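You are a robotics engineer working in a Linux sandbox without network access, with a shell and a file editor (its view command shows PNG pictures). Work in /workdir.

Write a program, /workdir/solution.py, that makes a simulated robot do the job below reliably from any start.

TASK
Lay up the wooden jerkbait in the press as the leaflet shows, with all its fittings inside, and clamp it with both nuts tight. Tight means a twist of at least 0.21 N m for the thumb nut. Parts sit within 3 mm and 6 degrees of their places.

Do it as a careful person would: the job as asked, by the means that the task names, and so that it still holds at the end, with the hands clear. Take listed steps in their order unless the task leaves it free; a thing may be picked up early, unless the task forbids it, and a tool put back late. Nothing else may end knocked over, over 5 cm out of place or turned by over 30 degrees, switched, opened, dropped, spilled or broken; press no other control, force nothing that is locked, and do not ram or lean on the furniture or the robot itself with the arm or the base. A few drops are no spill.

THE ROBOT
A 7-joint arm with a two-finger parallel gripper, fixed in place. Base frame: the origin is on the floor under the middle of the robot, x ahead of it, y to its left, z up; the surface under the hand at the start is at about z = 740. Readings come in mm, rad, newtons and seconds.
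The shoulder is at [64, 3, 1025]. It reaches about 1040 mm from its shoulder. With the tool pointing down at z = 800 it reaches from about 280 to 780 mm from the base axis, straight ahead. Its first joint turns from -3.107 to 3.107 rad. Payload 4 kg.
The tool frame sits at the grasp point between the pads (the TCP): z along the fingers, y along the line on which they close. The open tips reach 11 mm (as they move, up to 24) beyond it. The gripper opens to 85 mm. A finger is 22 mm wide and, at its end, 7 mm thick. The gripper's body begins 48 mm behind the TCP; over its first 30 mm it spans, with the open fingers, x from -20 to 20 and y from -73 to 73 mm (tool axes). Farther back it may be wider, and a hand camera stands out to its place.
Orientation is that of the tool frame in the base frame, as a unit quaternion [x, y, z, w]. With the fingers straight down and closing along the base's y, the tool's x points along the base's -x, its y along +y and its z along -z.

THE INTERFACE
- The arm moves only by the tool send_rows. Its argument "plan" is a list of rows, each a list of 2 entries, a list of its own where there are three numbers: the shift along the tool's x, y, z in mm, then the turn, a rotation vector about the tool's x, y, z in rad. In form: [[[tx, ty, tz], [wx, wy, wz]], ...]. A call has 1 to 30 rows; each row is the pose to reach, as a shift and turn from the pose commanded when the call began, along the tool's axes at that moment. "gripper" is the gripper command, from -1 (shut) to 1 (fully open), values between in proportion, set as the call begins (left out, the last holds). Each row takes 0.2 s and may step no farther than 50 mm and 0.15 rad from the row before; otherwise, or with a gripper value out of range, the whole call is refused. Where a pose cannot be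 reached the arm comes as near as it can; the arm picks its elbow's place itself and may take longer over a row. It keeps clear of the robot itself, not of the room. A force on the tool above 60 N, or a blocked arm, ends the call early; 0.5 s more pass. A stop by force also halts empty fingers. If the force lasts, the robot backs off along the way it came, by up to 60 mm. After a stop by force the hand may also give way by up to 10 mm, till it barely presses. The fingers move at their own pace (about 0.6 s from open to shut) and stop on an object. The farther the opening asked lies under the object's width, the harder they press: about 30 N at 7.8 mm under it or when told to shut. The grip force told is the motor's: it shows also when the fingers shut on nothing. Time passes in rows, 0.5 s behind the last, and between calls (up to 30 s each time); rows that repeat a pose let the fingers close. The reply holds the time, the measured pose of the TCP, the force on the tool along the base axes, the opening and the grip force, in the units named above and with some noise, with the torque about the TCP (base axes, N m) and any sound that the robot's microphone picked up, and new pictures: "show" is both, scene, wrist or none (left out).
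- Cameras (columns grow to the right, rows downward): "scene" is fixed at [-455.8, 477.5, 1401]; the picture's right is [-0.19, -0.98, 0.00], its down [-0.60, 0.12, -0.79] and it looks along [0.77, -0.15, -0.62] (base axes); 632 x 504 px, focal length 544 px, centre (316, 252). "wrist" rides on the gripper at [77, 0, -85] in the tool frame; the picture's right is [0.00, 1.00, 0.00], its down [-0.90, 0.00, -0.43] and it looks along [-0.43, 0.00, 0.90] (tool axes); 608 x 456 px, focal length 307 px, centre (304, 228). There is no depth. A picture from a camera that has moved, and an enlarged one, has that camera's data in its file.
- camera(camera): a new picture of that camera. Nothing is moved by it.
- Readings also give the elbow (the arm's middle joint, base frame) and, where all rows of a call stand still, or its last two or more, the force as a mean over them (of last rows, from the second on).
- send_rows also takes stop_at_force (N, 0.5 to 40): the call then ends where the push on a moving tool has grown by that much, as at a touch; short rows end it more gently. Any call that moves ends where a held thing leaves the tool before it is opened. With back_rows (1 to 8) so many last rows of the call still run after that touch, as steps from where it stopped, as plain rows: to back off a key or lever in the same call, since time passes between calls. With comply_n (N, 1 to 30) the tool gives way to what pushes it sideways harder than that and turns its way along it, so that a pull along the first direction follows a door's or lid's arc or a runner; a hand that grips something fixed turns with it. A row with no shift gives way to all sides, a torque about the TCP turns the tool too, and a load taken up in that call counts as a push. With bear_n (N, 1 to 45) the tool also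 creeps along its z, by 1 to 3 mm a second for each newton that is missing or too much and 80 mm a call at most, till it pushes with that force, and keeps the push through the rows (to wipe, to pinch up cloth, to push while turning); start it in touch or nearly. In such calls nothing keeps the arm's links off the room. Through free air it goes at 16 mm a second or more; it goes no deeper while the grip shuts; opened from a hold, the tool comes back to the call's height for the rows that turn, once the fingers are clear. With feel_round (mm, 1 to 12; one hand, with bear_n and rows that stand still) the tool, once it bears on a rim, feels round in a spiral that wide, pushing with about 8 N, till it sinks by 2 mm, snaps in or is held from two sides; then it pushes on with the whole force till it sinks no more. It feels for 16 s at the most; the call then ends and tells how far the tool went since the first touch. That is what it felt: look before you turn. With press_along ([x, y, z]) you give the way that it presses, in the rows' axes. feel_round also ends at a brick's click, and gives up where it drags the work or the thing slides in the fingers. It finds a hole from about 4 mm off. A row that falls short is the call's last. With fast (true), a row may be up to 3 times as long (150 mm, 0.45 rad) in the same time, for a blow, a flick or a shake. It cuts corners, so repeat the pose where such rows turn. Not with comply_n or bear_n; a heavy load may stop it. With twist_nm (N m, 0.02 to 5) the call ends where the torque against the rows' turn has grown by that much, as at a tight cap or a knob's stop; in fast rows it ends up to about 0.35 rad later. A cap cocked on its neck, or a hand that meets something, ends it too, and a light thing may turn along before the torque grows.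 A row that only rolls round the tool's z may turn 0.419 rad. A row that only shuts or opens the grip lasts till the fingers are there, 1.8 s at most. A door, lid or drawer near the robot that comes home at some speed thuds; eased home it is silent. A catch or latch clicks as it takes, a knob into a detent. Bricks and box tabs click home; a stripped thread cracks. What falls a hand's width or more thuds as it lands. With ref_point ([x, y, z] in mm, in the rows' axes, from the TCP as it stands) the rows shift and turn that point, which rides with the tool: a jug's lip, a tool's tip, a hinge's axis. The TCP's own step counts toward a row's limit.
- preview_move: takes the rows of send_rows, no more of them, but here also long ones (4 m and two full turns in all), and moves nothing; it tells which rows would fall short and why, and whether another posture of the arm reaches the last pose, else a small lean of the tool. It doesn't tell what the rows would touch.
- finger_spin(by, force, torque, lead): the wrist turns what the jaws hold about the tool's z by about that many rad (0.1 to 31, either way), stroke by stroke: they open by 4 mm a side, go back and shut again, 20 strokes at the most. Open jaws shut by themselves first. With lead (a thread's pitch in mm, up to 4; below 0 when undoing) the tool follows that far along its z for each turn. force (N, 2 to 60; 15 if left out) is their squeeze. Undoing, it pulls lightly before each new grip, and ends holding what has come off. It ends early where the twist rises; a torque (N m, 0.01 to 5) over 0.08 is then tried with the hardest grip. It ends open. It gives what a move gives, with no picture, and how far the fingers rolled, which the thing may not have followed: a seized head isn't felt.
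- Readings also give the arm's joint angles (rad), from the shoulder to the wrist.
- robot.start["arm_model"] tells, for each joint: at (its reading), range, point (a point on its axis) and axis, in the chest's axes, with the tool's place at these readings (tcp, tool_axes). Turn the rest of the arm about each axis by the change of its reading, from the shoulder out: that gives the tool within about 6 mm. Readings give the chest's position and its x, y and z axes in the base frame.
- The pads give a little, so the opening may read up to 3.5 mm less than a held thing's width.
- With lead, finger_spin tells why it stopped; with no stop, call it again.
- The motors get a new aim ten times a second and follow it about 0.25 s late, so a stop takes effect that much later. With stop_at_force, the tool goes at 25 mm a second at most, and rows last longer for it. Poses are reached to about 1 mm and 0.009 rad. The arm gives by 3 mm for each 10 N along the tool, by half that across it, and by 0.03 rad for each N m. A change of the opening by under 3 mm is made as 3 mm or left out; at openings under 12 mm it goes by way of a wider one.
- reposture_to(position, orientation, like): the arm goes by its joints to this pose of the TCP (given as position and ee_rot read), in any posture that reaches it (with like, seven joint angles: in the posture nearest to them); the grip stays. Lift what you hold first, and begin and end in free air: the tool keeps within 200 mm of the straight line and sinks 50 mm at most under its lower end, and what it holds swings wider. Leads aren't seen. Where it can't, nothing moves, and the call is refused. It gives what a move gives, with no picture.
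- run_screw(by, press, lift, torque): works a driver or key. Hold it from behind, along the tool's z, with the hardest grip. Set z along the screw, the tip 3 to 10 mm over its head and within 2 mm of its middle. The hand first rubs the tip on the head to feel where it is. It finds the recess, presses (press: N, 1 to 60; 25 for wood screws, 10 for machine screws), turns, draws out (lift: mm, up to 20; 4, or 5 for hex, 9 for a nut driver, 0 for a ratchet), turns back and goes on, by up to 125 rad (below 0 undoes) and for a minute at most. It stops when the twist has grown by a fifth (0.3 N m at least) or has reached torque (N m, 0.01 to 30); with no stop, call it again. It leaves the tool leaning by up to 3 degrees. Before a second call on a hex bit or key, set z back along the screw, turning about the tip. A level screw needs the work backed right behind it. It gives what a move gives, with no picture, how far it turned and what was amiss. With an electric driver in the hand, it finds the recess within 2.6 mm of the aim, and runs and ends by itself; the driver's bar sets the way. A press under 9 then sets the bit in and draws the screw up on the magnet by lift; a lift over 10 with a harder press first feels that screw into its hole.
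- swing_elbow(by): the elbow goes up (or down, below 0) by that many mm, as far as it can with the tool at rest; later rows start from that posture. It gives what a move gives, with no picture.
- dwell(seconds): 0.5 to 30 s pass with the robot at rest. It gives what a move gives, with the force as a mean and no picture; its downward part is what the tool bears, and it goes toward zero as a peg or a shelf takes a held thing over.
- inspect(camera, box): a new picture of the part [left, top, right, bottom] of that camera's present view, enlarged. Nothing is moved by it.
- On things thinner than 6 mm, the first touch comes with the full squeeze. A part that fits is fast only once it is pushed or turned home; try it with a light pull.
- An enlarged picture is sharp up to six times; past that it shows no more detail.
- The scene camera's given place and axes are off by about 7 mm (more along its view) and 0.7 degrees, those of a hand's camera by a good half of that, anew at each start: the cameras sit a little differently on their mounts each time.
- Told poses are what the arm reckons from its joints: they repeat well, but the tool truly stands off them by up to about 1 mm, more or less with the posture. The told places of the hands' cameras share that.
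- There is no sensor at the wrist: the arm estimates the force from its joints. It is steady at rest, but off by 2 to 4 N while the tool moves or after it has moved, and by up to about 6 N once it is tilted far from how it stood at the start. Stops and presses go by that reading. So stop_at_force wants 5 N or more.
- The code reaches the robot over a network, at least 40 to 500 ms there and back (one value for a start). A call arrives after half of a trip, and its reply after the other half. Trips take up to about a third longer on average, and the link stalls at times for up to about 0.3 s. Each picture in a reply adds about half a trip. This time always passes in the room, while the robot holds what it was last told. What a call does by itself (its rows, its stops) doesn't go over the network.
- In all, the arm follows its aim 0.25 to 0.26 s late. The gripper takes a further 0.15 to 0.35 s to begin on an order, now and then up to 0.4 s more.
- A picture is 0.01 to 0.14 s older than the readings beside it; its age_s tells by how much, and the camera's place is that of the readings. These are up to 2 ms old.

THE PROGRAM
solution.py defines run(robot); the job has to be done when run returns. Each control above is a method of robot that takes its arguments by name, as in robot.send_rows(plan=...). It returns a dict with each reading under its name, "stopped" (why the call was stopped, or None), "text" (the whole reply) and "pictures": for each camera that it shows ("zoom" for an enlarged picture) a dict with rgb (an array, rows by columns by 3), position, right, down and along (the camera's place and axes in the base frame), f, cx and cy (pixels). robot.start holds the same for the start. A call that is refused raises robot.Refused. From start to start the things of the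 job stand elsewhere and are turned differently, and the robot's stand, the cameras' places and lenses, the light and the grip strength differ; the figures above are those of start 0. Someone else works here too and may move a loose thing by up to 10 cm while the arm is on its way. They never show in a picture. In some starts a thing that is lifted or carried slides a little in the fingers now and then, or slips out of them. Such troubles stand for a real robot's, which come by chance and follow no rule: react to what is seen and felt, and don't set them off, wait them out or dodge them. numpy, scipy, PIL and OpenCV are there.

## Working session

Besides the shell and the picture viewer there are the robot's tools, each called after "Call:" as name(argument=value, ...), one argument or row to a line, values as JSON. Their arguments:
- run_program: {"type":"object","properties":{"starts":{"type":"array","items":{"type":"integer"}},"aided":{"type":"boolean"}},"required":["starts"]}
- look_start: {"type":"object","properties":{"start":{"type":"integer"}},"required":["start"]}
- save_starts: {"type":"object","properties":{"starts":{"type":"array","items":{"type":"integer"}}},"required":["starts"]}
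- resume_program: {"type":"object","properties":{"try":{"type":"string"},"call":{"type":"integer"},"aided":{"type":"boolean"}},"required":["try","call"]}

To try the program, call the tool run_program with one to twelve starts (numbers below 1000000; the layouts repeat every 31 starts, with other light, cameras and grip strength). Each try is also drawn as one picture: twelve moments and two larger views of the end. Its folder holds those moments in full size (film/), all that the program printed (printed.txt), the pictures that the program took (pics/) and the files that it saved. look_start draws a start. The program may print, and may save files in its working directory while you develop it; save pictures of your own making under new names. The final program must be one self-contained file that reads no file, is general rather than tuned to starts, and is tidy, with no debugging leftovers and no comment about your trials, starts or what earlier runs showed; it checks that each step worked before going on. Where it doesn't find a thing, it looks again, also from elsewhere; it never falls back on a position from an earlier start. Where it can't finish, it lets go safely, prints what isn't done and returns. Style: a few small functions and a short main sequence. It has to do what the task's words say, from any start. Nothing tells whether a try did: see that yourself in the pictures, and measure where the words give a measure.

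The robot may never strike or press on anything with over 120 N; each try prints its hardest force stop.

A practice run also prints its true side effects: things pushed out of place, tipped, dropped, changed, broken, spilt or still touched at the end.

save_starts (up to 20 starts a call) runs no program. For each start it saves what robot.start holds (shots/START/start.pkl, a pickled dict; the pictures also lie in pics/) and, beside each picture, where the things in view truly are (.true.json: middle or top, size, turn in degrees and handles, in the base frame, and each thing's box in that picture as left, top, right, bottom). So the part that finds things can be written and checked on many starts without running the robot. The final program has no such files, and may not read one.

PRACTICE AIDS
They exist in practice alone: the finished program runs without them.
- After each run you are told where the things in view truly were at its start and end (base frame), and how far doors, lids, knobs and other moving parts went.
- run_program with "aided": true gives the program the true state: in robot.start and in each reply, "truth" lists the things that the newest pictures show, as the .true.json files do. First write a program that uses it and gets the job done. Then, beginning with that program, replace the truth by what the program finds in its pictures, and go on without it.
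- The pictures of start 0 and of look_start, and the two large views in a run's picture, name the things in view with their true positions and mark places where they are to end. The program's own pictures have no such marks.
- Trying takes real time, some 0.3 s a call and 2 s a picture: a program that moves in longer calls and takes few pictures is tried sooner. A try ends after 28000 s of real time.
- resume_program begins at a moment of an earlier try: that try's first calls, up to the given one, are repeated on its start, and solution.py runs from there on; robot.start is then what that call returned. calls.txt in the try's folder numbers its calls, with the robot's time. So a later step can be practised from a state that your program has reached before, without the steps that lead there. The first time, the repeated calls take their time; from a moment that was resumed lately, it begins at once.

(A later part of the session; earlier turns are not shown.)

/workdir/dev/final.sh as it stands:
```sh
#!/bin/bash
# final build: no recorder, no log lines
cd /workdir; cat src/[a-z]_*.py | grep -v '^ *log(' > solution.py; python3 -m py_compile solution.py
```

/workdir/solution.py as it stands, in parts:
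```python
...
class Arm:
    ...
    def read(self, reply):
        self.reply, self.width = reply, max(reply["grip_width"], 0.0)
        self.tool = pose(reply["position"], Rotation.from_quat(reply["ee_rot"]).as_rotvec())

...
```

```bash
cd /workdir && python3 - <<'E'
p='src/f_job.py'
s=open(p).read().rstrip('\n')+'\n'
open(p,'w').write(s)
E
bash dev/final.sh && grep -n -B6 -A40 '^def run' solution.py && wc -l solution.py && cat solution.py | sed -n 1,420p
```

```text
1520-
1521-    def withdraw(self):
1522-        with contextlib.suppress(Trouble):
1523-            self.travel(from_polar(azimuth(self.arm.aim[:3, 3]), 430, TABLE + 280))
1524-
1525-
1526:def run(robot):
1527-    bench = Bench(robot)
1528-    grooved, *fittings, plain, bar, head_nut, tail_nut = bench.parts
1529-    try:
1530-        bench.persist(bench.survey, attempts=2)
1531-        # The second pass over the fittings only looks, unless one of them has been disturbed.
1532-        for part in [grooved, *fittings, *fittings[:-1], plain, bar, head_nut, tail_nut]:
1533-            bench.persist(bench.install, part)
1534-        bench.persist(bench.tighten, head_nut, attempts=2)
1535-        print("The jerkbait is laid up and both nuts are tight.")
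1536-    except Trouble as trouble:
1537-        left = [part.name for part in bench.parts if not part.placed]
1538-        print(f"Stopped: {trouble}. Not done: {', '.join(left) or 'the last check of the nuts'}.")
1539-    bench.withdraw()
1539 solution.py
"""Lay up the wooden jerkbait in its press and clamp it with both thumb nuts.

Every part is found by fitting a model of its edges to pictures from the wrist
camera. Poses are 4 x 4 matrices; lengths are in mm, angles in rad.
"""
import contextlib
import itertools

import cv2
import numpy as np
from numpy.linalg import inv, norm
from scipy import fft
from scipy.interpolate import PchipInterpolator
from scipy.spatial import cKDTree
from scipy.spatial.transform import Rotation

TABLE = 740.0
FACE = TABLE + 32       # the height of the lure's joint in the press
SHOULDER = np.array([60.0, 0.0, 1025.0])
UP = np.array([0.0, 0.0, 1.0])


class Trouble(Exception):
    """A step did not work out."""


# ---------------------------------------------------------------- geometry

def pose(shift=(0, 0, 0), turn=(0, 0, 0)):
    T = np.eye(4)
    T[:3, :3] = cv2.Rodrigues(np.array(turn, float))[0]
    T[:3, 3] = shift
    return T


def at(x=0.0, y=0.0, z=0.0, yaw=0.0):
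    return pose((x, y, z), (0, 0, yaw))


def pitched(angle):
    return pose(turn=(0, angle, 0))


def rolled(angle):
    return pose(turn=(angle, 0, 0))


def turn_of(T):
    return Rotation.from_matrix(T[:3, :3]).as_rotvec()


def apply(T, points):
    return np.asarray(points, float) @ T[:3, :3].T + T[:3, 3]


def unit(v):
    return v / np.maximum(norm(v, axis=-1, keepdims=True), 1e-9)


def wrap(angle):
    return (angle + np.pi) % (2 * np.pi) - np.pi


def azimuth(p):
    return np.arctan2(p[1] - SHOULDER[1], p[0] - SHOULDER[0])


def radius(p):
    return norm(p[:2] - SHOULDER[:2])


def tilt(T):
    return np.arccos(np.clip(abs(T[2, 2]), 0, 1))


def resemblance(A, B):
    """2 if two tool poses put the finger tips in much the same places, 3 if they also lean alike, else 0."""
    alike = norm(apply(A - B, (0, 0, 20))) < 9 and abs(A[:3, 1] @ B[:3, 1]) > 0.92
    return alike * (2 + (A[:3, 2] @ B[:3, 2] > 0.98))


DOWN = rolled(np.pi)


def to_polar(T):
    """A tool pose as azimuth, radius, height, heading against the azimuth, and lean."""
    q = Rotation.from_matrix((T @ DOWN)[:3, :3]).as_quat()
    heading, p = 2 * np.arctan2(q[2], q[3]), T[:3, 3]
    lean = turn_of(at(yaw=-azimuth(p)) @ T @ DOWN @ at(yaw=-heading) @ at(yaw=azimuth(p)))
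    return np.array([azimuth(p), radius(p), p[2], wrap(heading - azimuth(p)), lean[0], lean[1]])


def from_polar(az, r, z, heading=0.0, lean_x=0.0, lean_y=0.0):
    return at(*SHOULDER[:2], 0, az) @ pose((r, 0, z), (lean_x, lean_y, 0)) @ at(yaw=heading) @ DOWN


# ---------------------------------------------------------------- the parts' shapes
# Edges are rows of: point, direction, the normals of the two faces that meet
# there, and whether it is a crease (else it shows only as a silhouette).

def edge_rows(start, end, normal_a, normal_b, crease):
    columns = np.broadcast_arrays((start + end) / 2, unit(end - start), normal_a, normal_b)
    return np.column_stack([*columns, np.full(len(start), float(crease))])


def polygon(corners, step=5.0, closed=True):
    corners = np.array(corners, float)
    pairs = zip(corners, np.roll(corners, -1, 0) if closed else corners[1:])
    points = [np.linspace(a, b, max(1, round(norm(b - a) / step)), endpoint=False) for a, b in pairs]
    return np.vstack(points + [corners[:1] if closed else corners[-1:]])


def circle(r, x=0.0, y=0.0, count=24):
    angles = np.linspace(0, 2 * np.pi, count + 1)
    return (x, y) + r / np.cos(np.pi / count) ** 0.8 * np.c_[np.cos(angles), np.sin(angles)]


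def rectangle(length, width, step=6.0):
    return polygon(np.array([(-1, -1), (1, -1), (1, 1), (-1, 1)]) * (length / 2, width / 2), step)


def grid(x0, x1, y0, y1):
    return np.mgrid[x0:x1 + 1:2.5, y0:y1 + 1:2.5].reshape(2, -1).T


def fish(xs, widths, grow=0.0):
    """A lure outline, head towards -x."""
    x = np.linspace(xs[0], xs[-1], 41)
    w = PchipInterpolator(xs, widths)(x) + grow
    x[[0, -1]] += (-grow, grow)
    return np.vstack([np.c_[x, -w], [(x[-1], 0)], np.c_[x, w][::-1], [(x[0], 0), (x[0], -w[0])]])


def raised(outline, z):
    return np.c_[outline, np.full(len(outline), float(z))]


def marks(outline, z, facing=UP):
    """A line on a flat face."""
    ring = raised(outline, z)
    return edge_rows(ring[:-1], ring[1:], facing, facing, True)


def loft(*levels, upright=0, skip=()):
    """The edges of a convex body through (outline, z) levels, from the bottom up."""
    rings = [raised(*level) for level in levels]
    bands = [unit(np.cross(np.diff(a, axis=0), b[1:] + b[:-1] - a[1:] - a[:-1])) for a, b in zip(rings, rings[1:])]
    faces = [-UP] + bands + [UP]
    rows = [edge_rows(ring[:-1], ring[1:], faces[i], faces[i + 1], True)
            for i, ring in enumerate(rings) if i not in skip]
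    for a, b, band in zip(rings, rings[1:], bands):
        if upright and b[0, 2] - a[0, 2] > 3:
            cuts = [a[:-1] + (b - a)[:-1] * t for t in np.linspace(0.05, 0.95, upright + 1)]
            rows += [edge_rows(c, d, np.roll(band, 1, 0), band, False) for c, d in zip(cuts, cuts[1:])]
    return np.vstack(rows)


def rod(*levels, x=0.0, y=0.0, **options):
    return loft(*[(circle(r, x, y), z) for r, z in levels], **options)


def peg_edges(r):
    return rod((r - 1.2, -10), (r, -8.8), (r, 8.8), (r - 1.2, 10), upright=10)


LURE_X = [-100, -91, -82, -72, -60, -45, -20, 0, 10, 20, 30, 60, 75, 90, 100]
LURE_W = [4.6, 12.2, 16.9, 20.4, 23.4, 26, 26.9, 26.75, 26.3, 25.2, 23.6, 18, 14.3, 10, 6.9]
FLANK_X = [-96, -88, -82, -72, -60, -45, -20, 0, 10, 20, 30, 60, 75, 90, 96]
FLANK_W = [3.4, 9.5, 12.6, 16.3, 19.3, 21.9, 22.6, 22.7, 22.3, 21.2, 19.6, 13.9, 10.2, 5.9, 4.1]
OUTLINE, FLANK = fish(LURE_X, LURE_W), fish(FLANK_X, FLANK_W)
HOLES = [(-46, -12.5, 6.2), (-12, -13.5, 7.4), (13, -12.5, 5.1), (-8, 13.5, 6.2), (-52, 12, 4.3), (40, 11, 4.3)]
DROPS = [(-29, -26.5), (34, -23)]
EYELETS = [(-107.6, 0), (107.6, 0)] + [(x, -34.6) for x, _ in DROPS]
STUDS = (-135.0, 135.0)

PLATE_EDGES = np.vstack([marks(rectangle(310, 90, 10), -17), marks(rectangle(230, 72), -11)]
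                        + [rod((4, 33), (4, 40), (3, 41), x=x, upright=6, skip=[0, 1]) for x in STUDS])
FRAME_EDGES = np.vstack([PLATE_EDGES] + [rod((8, -17), (8, 17), x=x, upright=6, skip=[0]) for x in STUDS])
PRESS_EDGES = np.vstack([FRAME_EDGES, marks(fish(LURE_X, LURE_W, 0.8), -11)])
GROOVED_EDGES = np.vstack(
    [marks(OUTLINE, 0), marks(FLANK, -17, -UP)] + [marks(circle(r, x, y), 0) for x, y, r in HOLES]
    + [marks(polygon([(-97, y), (97, y)], 8, False), 0) for y in (-2, 2)]
    + [marks(polygon([(x + dx, -3), (x + dx, y)], 5, False), 0) for x, y in DROPS for dx in (-2, 2)])
PLAIN_EDGES = np.vstack([loft((OUTLINE, 0), (OUTLINE, 11), (FLANK, 17)),
                         marks(circle(5, -75, 3.4), 17), marks(circle(1.8, -75, 3.4, 12), 17)])
EYELET_EDGES = np.vstack([marks(circle(r, x, y, 12), 0.8) for r in (3.6, 5.6) for x, y in EYELETS])
HARNESS_EDGES = np.vstack(
    [EYELET_EDGES] + [marks(polygon([(-102, side), (102, side)], 5, False), 0.8) for side in (-1, 1)]
    + [marks(polygon([(x + side, -2), (x + side, -29)], 4, False), 0.8) for x, _ in DROPS for side in (-1, 1)])
BAR_EDGES = np.vstack(
    [loft((rectangle(300, 28), 0), (rectangle(300, 28), 16))] + [marks(circle(5.25, x), 16) for x in STUDS])
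NUT_EDGES = np.vstack(
    [rod((15.3, 5), (15.3, 15.7), (14, 17), upright=4), marks(circle(5.1), 17), marks(circle(8.5), 0, -UP)])
BOARD_EDGES = np.vstack([marks(rectangle(240, 310, 10), 0), marks(rectangle(160, 100, 4) - (25, 55), 6)])
BOARD_TOPS = np.vstack([raised(grid(-120, 120, -155, 155), -1.5), raised(grid(-105, 55, -105, -5), 4.5)]
                       + [raised(grid(67, 111, y - 4, y + 4), 4.5) for y in (-90, 90)])
LEAFLET_FOOT = marks(polygon([(-210, 0), (210, 0)], 6, False), 0)
LEAFLET_EDGES = np.vstack([LEAFLET_FOOT] + [edge_rows(side[:-1], side[1:], UP, UP, True) for side in
                                            [np.linspace((x, 0, 0), (x, 141, 265), 40) for x in (-210, 210)]])
LEAFLET_SHEET = np.vstack([np.linspace((x, 0, 0), (x, 141, 265), 20) for x in range(-210, 211, 15)])
WALL_FOOT = marks(polygon([(0, 0), (300, 0)], 6, False), 0)
TABLE_CORNER = np.vstack([WALL_FOOT, marks(polygon([(0, 0), (0, 600)], 12, False), 0)])


# ---------------------------------------------------------------- seeing

MOUNT = pose((77, 0, -85)) @ pitched(-np.radians(25.45)) @ at(yaw=np.pi / 2)


def tip_depth(width):
    """How far the finger tips reach beyond the TCP at this opening."""
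    return np.sqrt(57.15 ** 2 - (width / 2 - 5.83) ** 2) - 33.1


def hand_boxes(width):
    """The hand as boxes (low corner, high corner) in the tool frame, on the side of +y."""
    y, tip = width / 2, tip_depth(width)
    return np.array([[(-11, y, tip - 12), (11, y + 6.6, tip)],
                     [(-11, y, tip - 38), (11, y + 13, tip - 12)],
                     [(-19, np.clip(7, y - 4, y), tip - 54), (19, y + 19, tip - 41)],
                     [(-19, np.clip(7, y - 16, y), -48), (19, y + 35, tip - 52)],
                     [(-20, 0, -78), (20, 73, -48)],
                     [(-48, 0, -360), (48, 48, -78)],
                     [(45, 0, -120), (102, 48, -72)]])


def hand_corners(width):
    """The corners of each of these boxes, on both sides."""
    return np.array([[list(itertools.product(*(box * (1, side, 1)).T)) for side in (1, -1)]
                     for box in hand_boxes(width)])


def edge_field(image, blur=0.7):
    """Colour gradients as complex numbers with the angle doubled, and their noise level."""
    smooth = cv2.GaussianBlur(np.sqrt(image.astype(np.float32) + 4), (0, 0), blur)
    gradient = cv2.Sobel(smooth, -1, 1, 0) + 1j * cv2.Sobel(smooth, -1, 0, 1)
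    field = (gradient.astype(np.complex64) ** 2).sum(2)
    return field, max(6 * float(np.median(abs(field[::3, ::3]))), 0.1)


def blurred(field, sigma):
    return cv2.GaussianBlur(field.real, (0, 0), sigma) + 1j * cv2.GaussianBlur(field.imag, (0, 0), sigma)


def sample(image, uv):
    """Bilinear look-up at pixel places given as complex numbers."""
    uv = np.atleast_2d(uv)
    return cv2.remap(image, uv.real.astype(np.float32), uv.imag.astype(np.float32), cv2.INTER_LINEAR)


class View:
    """One picture with its camera pose, its edges and the part of it that nothing hides."""

    def __init__(self, picture, camera):
        self.rgb, self.f = picture["rgb"], picture["f"]
        self.centre = complex(picture["cx"] - 0.5, picture["cy"] - 0.5)
        self.camera, self.inverse = camera, inv(camera)
        field, self.noise = edge_field(self.rgb)
        self.field = np.dstack([field.real, field.imag])
        self.free = np.zeros(field.shape, np.uint8)
        self.free[2:-2, 2:-2] = 1

    def project(self, points):
        p = apply(self.inverse, points)
        return self.centre + self.f * (p[..., 0] + 1j * p[..., 1]) / np.maximum(p[..., 2], 10)

    def hull(self, points):
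        uv = self.project(points)
        return cv2.convexHull(np.c_[uv.real, uv.imag].round().astype(np.int32))

    def hide(self, points):
        outline = self.hull(points)
        cv2.fillConvexPoly(self.free, outline, 0)
        cv2.polylines(self.free, [outline], True, 0, 5)

    def contour(self, edges, T):
        """The edge points that show: place in the part, pixel, normal, and its change with the place."""
        to_camera = self.inverse @ T
        sight = inv(to_camera)[:3, 3] - edges[:, :3]
        front_a, front_b = (sight * edges[:, 6:9]).sum(1) > 0, (sight * edges[:, 9:12]).sum(1) > 0
        edges = edges[np.where(edges[:, 12] > 0, front_a | front_b, front_a ^ front_b)]
        uv = self.project(apply(T, edges[:, :3]))
        shown = sample(self.free, uv)[0] > 0 if len(uv) else []
        edges, uv = edges[shown], uv[shown]
        normal = 1j * (self.project(apply(T, edges[:, :3] + 0.1 * edges[:, 3:6])) - uv)
        normal /= abs(normal) + 1e-12
        ray = (uv - self.centre) / self.f
        slope = np.c_[normal.real, normal.imag, -(normal * ray.conj()).real]
        slope *= self.f / np.maximum(apply(to_camera, edges[:, :3])[:, 2:], 10)
        return edges[:, :3], uv, normal, slope @ to_camera[:3, :3]

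    def nearest_edges(self, uv, normal, sigma):
        """For each point, how far along its normal a matching edge lies, and how sure that is."""
        steps = np.arange(-np.ceil(2.5 * sigma) - 1, np.ceil(2.5 * sigma) + 1.5, 0.5 if sigma < 3 else 1.0)
        line = uv[:, None] + normal[:, None] * steps
        field = sample(self.field, line).view(np.complex64)[..., 0]
        power = np.maximum(2 * (field * normal[:, None].conj() ** 2).real - abs(field), 0) * sample(self.free, line)
        height = np.sqrt(power)
        before, here, after = height[:, :-2], height[:, 1:-1], height[:, 2:]
        peak = (here > before) & (here >= after)
        shift = 0.5 * (before - after) / np.minimum(before - 2 * here + after, -1e-9)
        offset = steps[1:-1] + np.where(peak, shift, 0) * (steps[1] - steps[0])
        weight = peak * here ** 2 / (here ** 2 + self.noise) * np.exp(-0.5 * (offset / sigma) ** 2)
        pull = weight * here ** 0.5
        return (pull * offset).sum(1) / (pull.sum(1) + 1e-9), weight.max(1)

    def shows(self, points):
        return sample(self.free, self.project(points)).any()

    def pixels(self, points):
        """The colours within the outline of these points."""
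        return self.rgb[cv2.fillConvexPoly(np.zeros_like(self.free), self.hull(points), 1) & self.free > 0]


def matches(views, edges, T, tolerance):
    """Per view: the model's visible points, their slopes, normals, edge offsets, weights and the tolerance in px."""
    for view in views:
        points, uv, normal, slope = view.contour(getattr(view, "edges", edges), T)
        if len(points) >= 4:
            sigma = np.hypot(tolerance * np.median(norm(slope, axis=1)), 0.6)
            yield (points, slope, normal, *view.nearest_edges(uv, normal, sigma), sigma)


def support(views, edges, T, tolerance=0.3):
    """How well the pictures bear out the model (0 to 1); edges of every direction have to be there."""
    found, total = np.zeros((2, 3))
    for _, _, normal, _, weight, _ in matches(views, edges, T, tolerance):
        sector = (abs(np.angle(normal ** 2 * (normal ** 2).sum().conj())) * 0.95).astype(int)
        found += np.bincount(sector, weight, 3)
        total += np.bincount(sector, minlength=3)
    if not total.any():
        return 0.0
    return np.exp(np.average(np.log(found / (total + 5) + 0.05), weights=np.sqrt(total))) - 0.05


def fit(views, edges, guess, slack, coarse=3.0, fine=0.25, head_start=(0, 0, 0)):
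    """Move the model onto the pictures' edges; slack is how far each of its six freedoms may be off."""
    prior = np.diag(1 / np.array(slack, float) ** 2)
    T, moved = guess @ at(*head_start), np.r_[head_start, 0, 0, 0]
    for tolerance in np.geomspace(coarse, fine, 7).repeat(2):
        stiffness, pull = prior.copy(), -prior @ moved
        for points, slope, _, offset, weight, sigma in matches(views, edges, T, tolerance):
            rows = np.c_[slope, np.cross(points, slope)]
            weighted = rows.T * weight / (3 * sigma ** 2)
            stiffness += weighted @ rows
            pull += weighted @ offset
        step = np.linalg.solve(stiffness, pull)
        T, moved = T @ pose(step[:3], step[3:]), moved + step
    return T


def plan_view(views, centre, size, cell, z):
    """The edges of all views, laid on the level plane at height z."""
    steps = (np.arange(size) - size // 2) * cell
    plane = np.dstack([*np.meshgrid(centre[0] + steps, centre[1] + steps), np.full((size, size), z)])
    total, count = np.zeros((size, size), np.complex64), np.zeros((size, size), np.float32)
    for view in views:
        x, y, w, h = 8 * np.array(cv2.boundingRect(sample(view.free, view.project(plane[::8, ::8]))))
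        if w and h:
            patch = np.s_[max(y - 8, 0):y + h, max(x - 8, 0):x + w]
            uv = view.project(plane[patch])
            seen = cv2.erode(sample(view.free, uv), np.ones((3, 3), np.uint8))
            pixels = cell * view.f / (view.camera[2, 3] - z)
            field, _ = edge_field(sample(cv2.GaussianBlur(view.rgb, (0, 0), 0.4 * pixels), uv), 0.5)
            total[patch] += seen * field / (cv2.GaussianBlur(abs(field), (0, 0), 1.5) + 2 * view.noise)
            count[patch] += seen
    return blurred(total / (count + 0.5), 0.8)


class Area:
    """A square piece of the table as some views show it, to be searched for parts."""

    def __init__(self, views, centre, reach, cell):
        self.views, self.centre, self.cell = views, centre[:2], cell
        self.size, self.spectra = fft.next_fast_len(int(2 * reach / cell)), {}

    def match(self, z, places, normals):
        """How well these edge points match the plan at height z, for every shift."""
        kernel = np.zeros_like(self.spectra[z])
        cells = places.imag.round().astype(int), places.real.round().astype(int)
        np.add.at(kernel, cells, normals ** 2 / len(places))
        return np.maximum(fft.ifft2(self.spectra[z] * fft.fft2(kernel).conj()).real, 0)

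    def candidates(self, edges, rest, yaws, count):
        """The poses at which the plan of a part that rests like this matches best."""
        points, facing = apply(rest, edges[:, :3]), edges[:, 6:12].reshape(-1, 2, 3) @ rest[2, :3] > 1e-3
        shown = np.where(edges[:, 12] > 0, facing.any(1), facing[:, 0] ^ facing[:, 1])
        z = 4 * round(np.median(points[shown, 2]) / 4)
        if z not in self.spectra:
            self.spectra[z] = fft.fft2(plan_view(self.views, self.centre, self.size, self.cell, z))
        place = (points[shown] @ (1, 1j, 0)) / self.cell
        normal = 1j * (edges[shown, 3:6] @ rest[:3, :3].T @ (1, 1j, 0))
        lengthwise = (normal ** 2 * (normal ** 2).sum().conj()).real > 0.7 * abs((normal ** 2).sum())
        best, best_yaw = np.zeros((2, self.size, self.size), np.float32)
        for yaw in yaws:
            turn = np.exp(1j * yaw)
            score = np.prod([self.match(z, place[group] * turn, normal[group] * turn)
                             for group in (lengthwise, ~lengthwise) if group.any()], axis=0)
            best_yaw[score > best] = yaw
            best = np.maximum(best, score)
        rows, columns = np.nonzero((best > 0) & (best == cv2.dilate(best, np.ones((7, 7), np.uint8))))
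        places = self.centre + (np.c_[columns, rows] - self.size // 2) * self.cell
        return [at(*places[k], 0, best_yaw[rows[k], columns[k]]) @ rest
                for k in np.argsort(-best[rows, columns])[:count]]


def finger_edges(width):
    """The edges of both finger pads that the wrist camera sees."""
    y, tip = width / 2 + 0.08, tip_depth(width)
    lines = [((11, y + 6.55, tip - 12), (11, y + 6.55, tip - 6)), ((11, y + 1.54, tip - 35), (11, y + 1.54, tip - 7)),
             ((11, y + 2.2, tip - 37.56), (11, y + 6.2, tip - 37.56)), ((-11, y, tip - 25), (-11, y, tip - 7)),
             ((10.23, y + 1, tip - 2.34), (10.23, y + 6, tip - 2.34)), ((6, y, tip), (-6, y, tip))]
    runs = [np.linspace(a, b, 11) * (1, side, 1) for a, b in lines for side in (-1, 1)]
    return np.vstack([edge_rows(run[:-1], run[1:], -UP, -UP, True) for run in runs])


# ---------------------------------------------------------------- the arm

HOVER = 75.0            # how far back the hand stands to look
NOTCH = 0.14            # the turn of the wrist in one row
```

Call:
run_program(
  starts=[627,630,633,635,646,649,650,624,625,647,639,620],
  aided=false,
)

```text
start 627: the program ran to its end; ended at 1339 s after 670 calls; force stops 0; side effects: none; picture: runs/049_start627/film.png
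truly, at the start (base frame, mm): glue press middle [346.0, 482.0, 777.0], turned 44.0 degrees; grooved lure half middle [111.0, 635.0, 757.0], turned -42.0 degrees; wire harness middle [212.0, 749.0, 762.0], turned -42.0 degrees; large lead weight middle [586.0, 152.0, 761.0], turned -50.0 degrees; medium lead weight middle [651.0, 258.0, 759.0], turned -82.0 degrees; small lead weight middle [622.0, 355.0, 759.0], turned 22.0 degrees; red rattle middle [572.0, 318.0, 759.0], turned -9.0 degrees; beech dowel middle [541.0, 307.0, 759.0], turned 170.0 degrees; beech dowel middle [605.0, 284.0, 759.0], turned 60.0 degrees; plain lure half middle [164.0, 695.0, 757.0], turned -42.0 degrees; clamp bar middle [742.0, 206.0, 762.0], turned -139.0 degrees; thumb nut middle [736.0, 266.0, 757.0], turned 156.0 degrees; thumb nut middle [680.0, 299.0, 757.0], turned 99.0 degrees; weights board middle [629.0, 234.0, 747.0], turned -50.0 degrees
truly, at the end (base frame, mm): glue press middle [346.0, 482.0, 777.0], turned 44.0 degrees; grooved lure half middle [346.0, 482.0, 763.0], turned 44.0 degrees; wire harness middle [359.0, 470.0, 770.0], turned 44.0 degrees; plain lure half middle [347.0, 482.0, 780.0], turned 44.0 degrees; clamp bar middle [346.0, 481.0, 797.0], turned 44.0 degrees; thumb nut middle [248.0, 388.0, 813.0], turned -168.0 degrees; thumb nut middle [443.0, 575.0, 813.0], turned 94.0 degrees; jerkbait board middle [167.0, 699.0, 750.0], turned -42.0 degrees
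The jerkbait is laid up and both nuts are tight.

start 630: the program ran to its end; ended at 1315 s after 729 calls; force stops 0; side effects: none; picture: runs/049_start630/film.png
truly, at the start (base frame, mm): glue press middle [340.0, 374.0, 777.0], turned 171.0 degrees; grooved lure half middle [47.0, 537.0, 757.0], turned -54.0 degrees; wire harness middle [170.0, 627.0, 762.0], turned -54.0 degrees; large lead weight middle [627.0, 230.0, 759.0], turned -83.0 degrees; medium lead weight middle [651.0, 200.0, 759.0], turned 133.0 degrees; small lead weight middle [689.0, 129.0, 759.0], turned -164.0 degrees; red rattle middle [641.0, 117.0, 759.0], turned 127.0 degrees; beech dowel middle [465.0, 92.0, 759.0], turned 7.0 degrees; beech dowel middle [547.0, 189.0, 759.0], turned 46.0 degrees; plain lure half middle [111.0, 584.0, 757.0], turned -54.0 degrees; clamp bar middle [638.0, 38.0, 759.0], turned -38.0 degrees; thumb nut middle [549.0, 253.0, 757.0], turned -91.0 degrees; thumb nut middle [500.0, 214.0, 757.0], turned -127.0 degrees; weights board middle [577.0, 134.0, 747.0], turned -45.0 degrees
truly, at the end (base frame, mm): glue press middle [340.0, 374.0, 777.0], turned 171.0 degrees; grooved lure half middle [340.0, 374.0, 763.0], turned 171.0 degrees; wire harness middle [343.0, 391.0, 770.0], turned 171.0 degrees; plain lure half middle [341.0, 374.0, 780.0], turned 171.0 degrees; clamp bar middle [340.0, 374.0, 797.0], turned -9.0 degrees; thumb nut middle [474.0, 353.0, 813.0], turned -111.0 degrees; thumb nut middle [207.0, 395.0, 813.0], turned -118.0 degrees; weights board middle [577.0, 135.0, 747.0], turned -45.0 degrees; jerkbait leaflet middle [579.0, 546.0, 873.0], turned -38.0 degrees
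Setback: the medium weight is not where I expected it.
The jerkbait is laid up and both nuts are tight.

start 633: the program ran to its end; ended at 1044 s after 671 calls; force stops 0; side effects: none; picture: runs/049_start633/film.png
truly, at the start (base frame, mm): glue press middle [423.0, 289.0, 777.0], turned -136.0 degrees; grooved lure half middle [182.0, 427.0, 757.0], turned -21.0 degrees; wire harness middle [238.0, 569.0, 762.0], turned -21.0 degrees; large lead weight middle [593.0, 219.0, 759.0], turned 166.0 degrees; medium lead weight middle [597.0, 135.0, 759.0], turned 99.0 degrees; small lead weight middle [701.0, 155.0, 759.0], turned 72.0 degrees; red rattle middle [558.0, 175.0, 759.0], turned 77.0 degrees; beech dowel middle [513.0, 137.0, 759.0], turned 21.0 degrees; plain lure half middle [211.0, 502.0, 757.0], turned -21.0 degrees; clamp bar middle [694.0, 30.0, 763.0], turned 47.0 degrees; thumb nut middle [641.0, 94.0, 757.0], turned -61.0 degrees; thumb nut middle [708.0, 109.0, 757.0], turned -33.0 degrees; jerkbait board middle [213.0, 506.0, 750.0], turned -21.0 degrees
truly, at the end (base frame, mm): glue press middle [423.0, 289.0, 777.0], turned -136.0 degrees; grooved lure half middle [424.0, 289.0, 763.0], turned -136.0 degrees; wire harness middle [411.0, 302.0, 770.0], turned -136.0 degrees; plain lure half middle [424.0, 290.0, 780.0], turned -136.0 degrees; clamp bar middle [423.0, 289.0, 797.0], turned -136.0 degrees; thumb nut middle [520.0, 383.0, 813.0], turned -93.0 degrees; thumb nut middle [326.0, 195.0, 813.0], turned -22.0 degrees; jerkbait board middle [213.0, 506.0, 750.0], turned -21.0 degrees; weights board middle [628.0, 91.0, 747.0], turned -43.0 degrees; jerkbait leaflet middle [621.0, 574.0, 873.0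], turned -52.0 degrees
The jerkbait is laid up and both nuts are tight.

start 635: the program ran to its end; ended at 1064 s after 704 calls; force stops 0; side effects: none; picture: runs/049_start635/film.png
truly, at the start (base frame, mm): glue press middle [449.0, 366.0, 777.0], turned -137.0 degrees; grooved lure half middle [153.0, 600.0, 757.0], turned -60.0 degrees; wire harness middle [288.0, 704.0, 762.0], turned -51.0 degrees; large lead weight middle [702.0, 172.0, 759.0], turned 14.0 degrees; medium lead weight middle [589.0, 261.0, 761.0], turned -56.0 degrees; small lead weight middle [665.0, 196.0, 759.0], turned 136.0 degrees; red rattle middle [685.0, 302.0, 759.0], turned -23.0 degrees; beech dowel middle [656.0, 227.0, 759.0], turned -126.0 degrees; beech dowel middle [676.0, 133.0, 759.0], turned 52.0 degrees; plain lure half middle [232.0, 658.0, 757.0], turned -51.0 degrees; clamp bar middle [732.0, 125.0, 763.0], turned -148.0 degrees; thumb nut middle [635.0, 280.0, 757.0], turned -161.0 degrees; thumb nut middle [698.0, 254.0, 757.0], turned -90.0 degrees; weights board middle [657.0, 205.0, 747.0], turned -56.0 degrees
truly, at the end (base frame, mm): glue press middle [449.0, 366.0, 777.0], turned -137.0 degrees; grooved lure half middle [449.0, 365.0, 763.0], turned -136.0 degrees; wire harness middle [437.0, 377.0, 770.0], turned -136.0 degrees; plain lure half middle [449.0, 365.0, 780.0], turned -137.0 degrees; clamp bar middle [449.0, 366.0, 797.0], turned -137.0 degrees; thumb nut middle [548.0, 458.0, 813.0], turned 170.0 degrees; thumb nut middle [351.0, 273.0, 813.0], turned -103.0 degrees; weights board middle [657.0, 205.0, 747.0], turned -56.0 degrees
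Setback: the medium weight is not where I expected it.
The jerkbait is laid up and both nuts are tight.

start 646: the program ran to its end; ended at 1066 s after 680 calls; force stops 0; side effects: none; picture: runs/049_start646/film.png
truly, at the start (base frame, mm): glue press middle [384.0, 393.0, 777.0], turned -72.0 degrees; grooved lure half middle [22.0, 630.0, 757.0], turned -43.0 degrees; wire harness middle [205.0, 676.0, 762.0], turned -52.0 degrees; large lead weight middle [678.0, 153.0, 759.0], turned 175.0 degrees; medium lead weight middle [591.0, 188.0, 759.0], turned -128.0 degrees; small lead weight middle [504.0, 214.0, 759.0], turned 76.0 degrees; red rattle middle [653.0, 227.0, 759.0], turned -5.0 degrees; plain lure half middle [148.0, 632.0, 757.0], turned -52.0 degrees; clamp bar middle [672.0, 95.0, 763.0], turned 45.0 degrees; thumb nut middle [605.0, 305.0, 757.0], turned 111.0 degrees; thumb nut middle [562.0, 228.0, 757.0], turned 57.0 degrees; jerkbait board middle [152.0, 635.0, 750.0], turned -52.0 degrees
truly, at the end (base frame, mm): glue press middle [383.0, 392.0, 777.0], turned -73.0 degrees; grooved lure half middle [383.0, 393.0, 763.0], turned -72.0 degrees; wire harness middle [366.0, 388.0, 770.0], turned -72.0 degrees; plain lure half middle [383.0, 394.0, 780.0], turned -72.0 degrees; clamp bar middle [383.0, 392.0, 797.0], turned 108.0 degrees; thumb nut middle [424.0, 264.0, 813.0], turned 80.0 degrees; thumb nut middle [342.0, 521.0, 813.0], turned 38.0 degrees; jerkbait board middle [152.0, 635.0, 750.0], turned -52.0 degrees; jerkbait leaflet middle [631.0, 547.0, 873.0], turned -51.0 degrees
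The jerkbait is laid up and both nuts are tight.

start 649: the program ran to its end; ended at 1175 s after 709 calls; force stops 0; side effects: none; picture: runs/049_start649/film.png
truly, at the start (base frame, mm): glue press middle [421.0, 365.0, 777.0], turned 68.0 degrees; grooved lure half middle [175.0, 519.0, 757.0], turned -46.0 degrees; wire harness middle [285.0, 624.0, 762.0], turned -46.0 degrees; large lead weight middle [629.0, 35.0, 761.0], turned -43.0 degrees; medium lead weight middle [622.0, 249.0, 759.0], turned 141.0 degrees; small lead weight middle [583.0, 204.0, 759.0], turned 157.0 degrees; red rattle middle [770.0, 163.0, 759.0], turned 169.0 degrees; beech dowel middle [732.0, 114.0, 759.0], turned 95.0 degrees; beech dowel middle [733.0, 150.0, 759.0], turned -84.0 degrees; plain lure half middle [233.0, 574.0, 757.0], turned -46.0 degrees; clamp bar middle [727.0, 60.0, 763.0], turned 47.0 degrees; thumb nut middle [644.0, 206.0, 757.0], turned -43.0 degrees; thumb nut middle [700.0, 179.0, 757.0], turned 41.0 degrees; jerkbait board middle [236.0, 577.0, 750.0], turned -46.0 degrees
truly, at the end (base frame, mm): glue press middle [422.0, 365.0, 777.0], turned 69.0 degrees; grooved lure half middle [421.0, 366.0, 763.0], turned 69.0 degrees; wire harness middle [437.0, 359.0, 770.0], turned 68.0 degrees; plain lure half middle [421.0, 366.0, 780.0], turned 69.0 degrees; clamp bar middle [421.0, 365.0, 797.0], turned 68.0 degrees; thumb nut middle [372.0, 239.0, 813.0], turned -14.0 degrees; thumb nut middle [471.0, 491.0, 813.0], turned 39.0 degrees; weights board middle [661.0, 121.0, 747.0], turned -43.0 degrees; jerkbait leaflet middle [701.0, 521.0, 873.0], turned -49.0 degrees; jerkbait board middle [236.0, 577.0, 750.0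], turned -46.0 degrees
Setback: the tail nut is not where I expected it.
The jerkbait is laid up and both nuts are tight.

start 650: the program ran to its end; ended at 1051 s after 704 calls; force stops 0; side effects: none; picture: runs/049_start650/film.png
truly, at the start (base frame, mm): glue press middle [341.0, 412.0, 777.0], turned 166.0 degrees; grooved lure half middle [-5.0, 613.0, 757.0], turned -60.0 degrees; wire harness middle [128.0, 689.0, 762.0], turned -60.0 degrees; large lead weight middle [555.0, 255.0, 759.0], turned 167.0 degrees; medium lead weight middle [595.0, 260.0, 759.0], turned -14.0 degrees; small lead weight middle [497.0, 219.0, 759.0], turned -151.0 degrees; red rattle middle [607.0, 156.0, 759.0], turned -63.0 degrees; beech dowel middle [555.0, 304.0, 759.0], turned -45.0 degrees; beech dowel middle [548.0, 163.0, 759.0], turned 13.0 degrees; plain lure half middle [65.0, 653.0, 757.0], turned -60.0 degrees; clamp bar middle [600.0, 99.0, 763.0], turned 41.0 degrees; thumb nut middle [472.0, 257.0, 757.0], turned 156.0 degrees; thumb nut middle [586.0, 192.0, 757.0], turned -49.0 degrees; weights board middle [542.0, 167.0, 747.0], turned -49.0 degrees
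truly, at the end (base frame, mm): glue press middle [340.0, 412.0, 777.0], turned 166.0 degrees; grooved lure half middle [341.0, 412.0, 763.0], turned 166.0 degrees; wire harness middle [344.0, 429.0, 770.0], turned 166.0 degrees; plain lure half middle [341.0, 412.0, 780.0], turned 166.0 degrees; clamp bar middle [340.0, 413.0, 797.0], turned -14.0 degrees; thumb nut middle [472.0, 380.0, 813.0], turned 90.0 degrees; thumb nut middle [209.0, 444.0, 813.0], turned -25.0 degrees; weights board middle [542.0, 167.0, 747.0], turned -49.0 degrees; jerkbait leaflet middle [487.0, 646.0, 873.0], turned -46.0 degrees
Setback: the medium weight is not where I expected it.
The jerkbait is laid up and both nuts are tight.

start 624: the program ran to its end; ended at 1214 s after 721 calls; force stops 0; side effects: none; picture: runs/049_start624/film.png
truly, at the start (base frame, mm): glue press middle [339.0, 594.0, 777.0], turned -113.0 degrees; grooved lure half middle [90.0, 709.0, 757.0], turned -41.0 degrees; wire harness middle [190.0, 824.0, 762.0], turned -41.0 degrees; large lead weight middle [599.0, 362.0, 759.0], turned 164.0 degrees; medium lead weight middle [639.0, 281.0, 759.0], turned 149.0 degrees; small lead weight middle [582.0, 319.0, 759.0], turned -48.0 degrees; red rattle middle [615.0, 249.0, 761.0], turned -45.0 degrees; beech dowel middle [613.0, 338.0, 759.0], turned -155.0 degrees; beech dowel middle [520.0, 358.0, 759.0], turned 41.0 degrees; plain lure half middle [143.0, 769.0, 757.0], turned -41.0 degrees; clamp bar middle [672.0, 228.0, 763.0], turned 45.0 degrees; thumb nut middle [618.0, 431.0, 757.0], turned -55.0 degrees; thumb nut middle [651.0, 320.0, 757.0], turned -45.0 degrees; weights board middle [608.0, 291.0, 747.0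], turned -45.0 degrees
truly, at the end (base frame, mm): glue press middle [339.0, 594.0, 777.0], turned -113.0 degrees; grooved lure half middle [340.0, 594.0, 763.0], turned -113.0 degrees; wire harness middle [323.0, 601.0, 770.0], turned -113.0 degrees; plain lure half middle [339.0, 594.0, 780.0], turned -113.0 degrees; clamp bar middle [339.0, 594.0, 797.0], turned 67.0 degrees; thumb nut middle [287.0, 469.0, 813.0], turned -68.0 degrees; thumb nut middle [392.0, 718.0, 813.0], turned -55.0 degrees
The jerkbait is laid up and both nuts are tight.

start 625: the program ran to its end; ended at 1348 s after 727 calls; force stops 0; side effects: none; picture: runs/049_start625/film.png
truly, at the start (base frame, mm): glue press middle [475.0, 323.0, 777.0], turned -124.0 degrees; grooved lure half middle [193.0, 453.0, 757.0], turned -59.0 degrees; wire harness middle [325.0, 531.0, 762.0], turned -59.0 degrees; large lead weight middle [729.0, 138.0, 759.0], turned -85.0 degrees; medium lead weight middle [547.0, 161.0, 759.0], turned -112.0 degrees; small lead weight middle [646.0, 137.0, 759.0], turned -155.0 degrees; red rattle middle [689.0, 135.0, 759.0], turned 93.0 degrees; beech dowel middle [663.0, 225.0, 753.0], turned -8.0 degrees; beech dowel middle [587.0, 179.0, 753.0], turned 166.0 degrees; plain lure half middle [262.0, 494.0, 757.0], turned -59.0 degrees; clamp bar middle [712.0, 36.0, 763.0], turned 44.0 degrees; thumb nut middle [638.0, 186.0, 757.0], turned -46.0 degrees; thumb nut middle [690.0, 77.0, 757.0], turned -34.0 degrees; weights board middle [650.0, 101.0, 747.0], turned -46.0 degrees
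truly, at the end (base frame, mm): glue press middle [475.0, 324.0, 777.0], turned -124.0 degrees; grooved lure half middle [475.0, 323.0, 763.0], turned -124.0 degrees; wire harness middle [460.0, 333.0, 770.0], turned -124.0 degrees; plain lure half middle [475.0, 323.0, 780.0], turned -124.0 degrees; clamp bar middle [474.0, 324.0, 797.0], turned 56.0 degrees; thumb nut middle [550.0, 436.0, 813.0], turned -56.0 degrees; thumb nut middle [400.0, 211.0, 813.0], turned -59.0 degrees; jerkbait board middle [266.0, 496.0, 750.0], turned -59.0 degrees; weights board middle [650.0, 101.0, 747.0], turned -46.0 degrees; jerkbait leaflet middle [664.0, 560.0, 873.0], turned -51.0 degrees
Setback: I get no hold of the tail dowel.
The jerkbait is laid up and both nuts are tight.

start 647: the program ran to its end; ended at 1210 s after 776 calls; force stops 0; side effects: none; picture: runs/049_start647/film.png
truly, at the start (base frame, mm): glue press middle [356.0, 419.0, 777.0], turned -147.0 degrees; grooved lure half middle [115.0, 549.0, 757.0], turned -44.0 degrees; wire harness middle [220.0, 660.0, 762.0], turned -44.0 degrees; large lead weight middle [537.0, 198.0, 747.0], turned -133.0 degrees; medium lead weight middle [665.0, 126.0, 759.0], turned -92.0 degrees; small lead weight middle [642.0, 162.0, 759.0], turned 107.0 degrees; red rattle middle [727.0, 177.0, 759.0], turned -154.0 degrees; beech dowel middle [593.0, 229.0, 759.0], turned 10.0 degrees; beech dowel middle [701.0, 159.0, 759.0], turned -10.0 degrees; plain lure half middle [170.0, 607.0, 757.0], turned -44.0 degrees; clamp bar middle [722.0, 68.0, 763.0], turned 51.0 degrees; thumb nut middle [629.0, 207.0, 757.0], turned -39.0 degrees; thumb nut middle [659.0, 245.0, 757.0], turned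 172.0 degrees; jerkbait board middle [174.0, 611.0, 750.0], turned -44.0 degrees
truly, at the end (base frame, mm): glue press middle [356.0, 419.0, 777.0], turned -147.0 degrees; grooved lure half middle [357.0, 419.0, 763.0], turned -147.0 degrees; wire harness middle [348.0, 434.0, 770.0], turned -146.0 degrees; plain lure half middle [358.0, 419.0, 780.0], turned -147.0 degrees; clamp bar middle [356.0, 419.0, 797.0], turned 33.0 degrees; thumb nut middle [469.0, 493.0, 813.0], turned -62.0 degrees; thumb nut middle [244.0, 345.0, 813.0], turned 178.0 degrees; jerkbait board middle [174.0, 611.0, 750.0], turned -44.0 degrees; jerkbait leaflet middle [699.0, 523.0, 873.0], turned -53.0 degrees
Setback: stopped in row 4: the held thing left the tool.
Setback: stopped in row 16: the held thing left the tool.
Setback: the large weight is not where I expected it.
The jerkbait is laid up and both nuts are tight.

start 639: the program ran to its end; ended at 1102 s after 709 calls; force stops 0; side effects: none; picture: runs/049_start639/film.png
truly, at the start (base frame, mm): glue press middle [381.0, 325.0, 777.0], turned 146.0 degrees; grooved lure half middle [81.0, 479.0, 757.0], turned -47.0 degrees; wire harness middle [193.0, 582.0, 762.0], turned -47.0 degrees; large lead weight middle [492.0, 133.0, 759.0], turned 57.0 degrees; medium lead weight middle [639.0, 197.0, 759.0], turned 175.0 degrees; small lead weight middle [615.0, 124.0, 759.0], turned -62.0 degrees; red rattle middle [570.0, 186.0, 759.0], turned -105.0 degrees; beech dowel middle [739.0, 116.0, 759.0], turned -39.0 degrees; beech dowel middle [572.0, -17.0, 758.0], turned -82.0 degrees; plain lure half middle [139.0, 533.0, 757.0], turned -47.0 degrees; clamp bar middle [680.0, 23.0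, 763.0], turned 40.0 degrees; thumb nut middle [601.0, 226.0, 757.0], turned -6.0 degrees; thumb nut middle [683.0, 155.0, 757.0], turned 41.0 degrees; jerkbait board middle [143.0, 536.0, 750.0], turned -47.0 degrees
truly, at the end (base frame, mm): glue press middle [380.0, 324.0, 777.0], turned 146.0 degrees; grooved lure half middle [380.0, 324.0, 763.0], turned 147.0 degrees; wire harness middle [390.0, 339.0, 770.0], turned 147.0 degrees; plain lure half middle [381.0, 324.0, 780.0], turned 147.0 degrees; clamp bar middle [380.0, 325.0, 797.0], turned -33.0 degrees; thumb nut middle [492.0, 250.0, 813.0], turned -26.0 degrees; thumb nut middle [267.0, 399.0, 813.0], turned 19.0 degrees; weights board middle [622.0, 92.0, 747.0], turned -50.0 degrees; jerkbait leaflet middle [658.0, 490.0, 873.0], turned -43.0 degrees
Setback: the tail nut is not where I expected it.
The jerkbait is laid up and both nuts are tight.

start 620: the program ran to its end; ended at 1383 s after 732 calls; force stops 0; side effects: none; picture: runs/049_start620/film.png
truly, at the start (base frame, mm): glue press middle [386.0, 406.0, 777.0], turned 150.0 degrees; grooved lure half middle [50.0, 509.0, 757.0], turned -47.0 degrees; wire harness middle [161.0, 614.0, 762.0], turned -47.0 degrees; large lead weight middle [562.0, 255.0, 759.0], turned 42.0 degrees; medium lead weight middle [636.0, 209.0, 759.0], turned -156.0 degrees; small lead weight middle [636.0, 124.0, 759.0], turned -41.0 degrees; red rattle middle [592.0, 83.0, 761.0], turned -40.0 degrees; beech dowel middle [559.0, 144.0, 759.0], turned 92.0 degrees; beech dowel middle [591.0, 158.0, 759.0], turned -142.0 degrees; plain lure half middle [108.0, 564.0, 757.0], turned -47.0 degrees; clamp bar middle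 [590.0, -20.0, 761.0], turned 135.0 degrees; thumb nut middle [563.0, 191.0, 757.0], turned -19.0 degrees; thumb nut middle [603.0, 241.0, 757.0], turned 117.0 degrees; weights board middle [581.0, 125.0, 747.0], turned -40.0 degrees
truly, at the end (base frame, mm): glue press middle [386.0, 406.0, 777.0], turned 150.0 degrees; grooved lure half middle [386.0, 406.0, 763.0], turned 149.0 degrees; wire harness middle [394.0, 421.0, 770.0], turned 149.0 degrees; plain lure half middle [386.0, 406.0, 780.0], turned 150.0 degrees; clamp bar middle [386.0, 406.0, 797.0], turned 149.0 degrees; thumb nut middle [502.0, 337.0, 813.0], turned -48.0 degrees; thumb nut middle [269.0, 474.0, 813.0], turned 135.0 degrees; weights board middle [581.0, 125.0, 747.0], turned -40.0 degrees; jerkbait leaflet middle [571.0, 561.0, 873.0], turned -41.0 degrees
The jerkbait is laid up and both nuts are tight.
```

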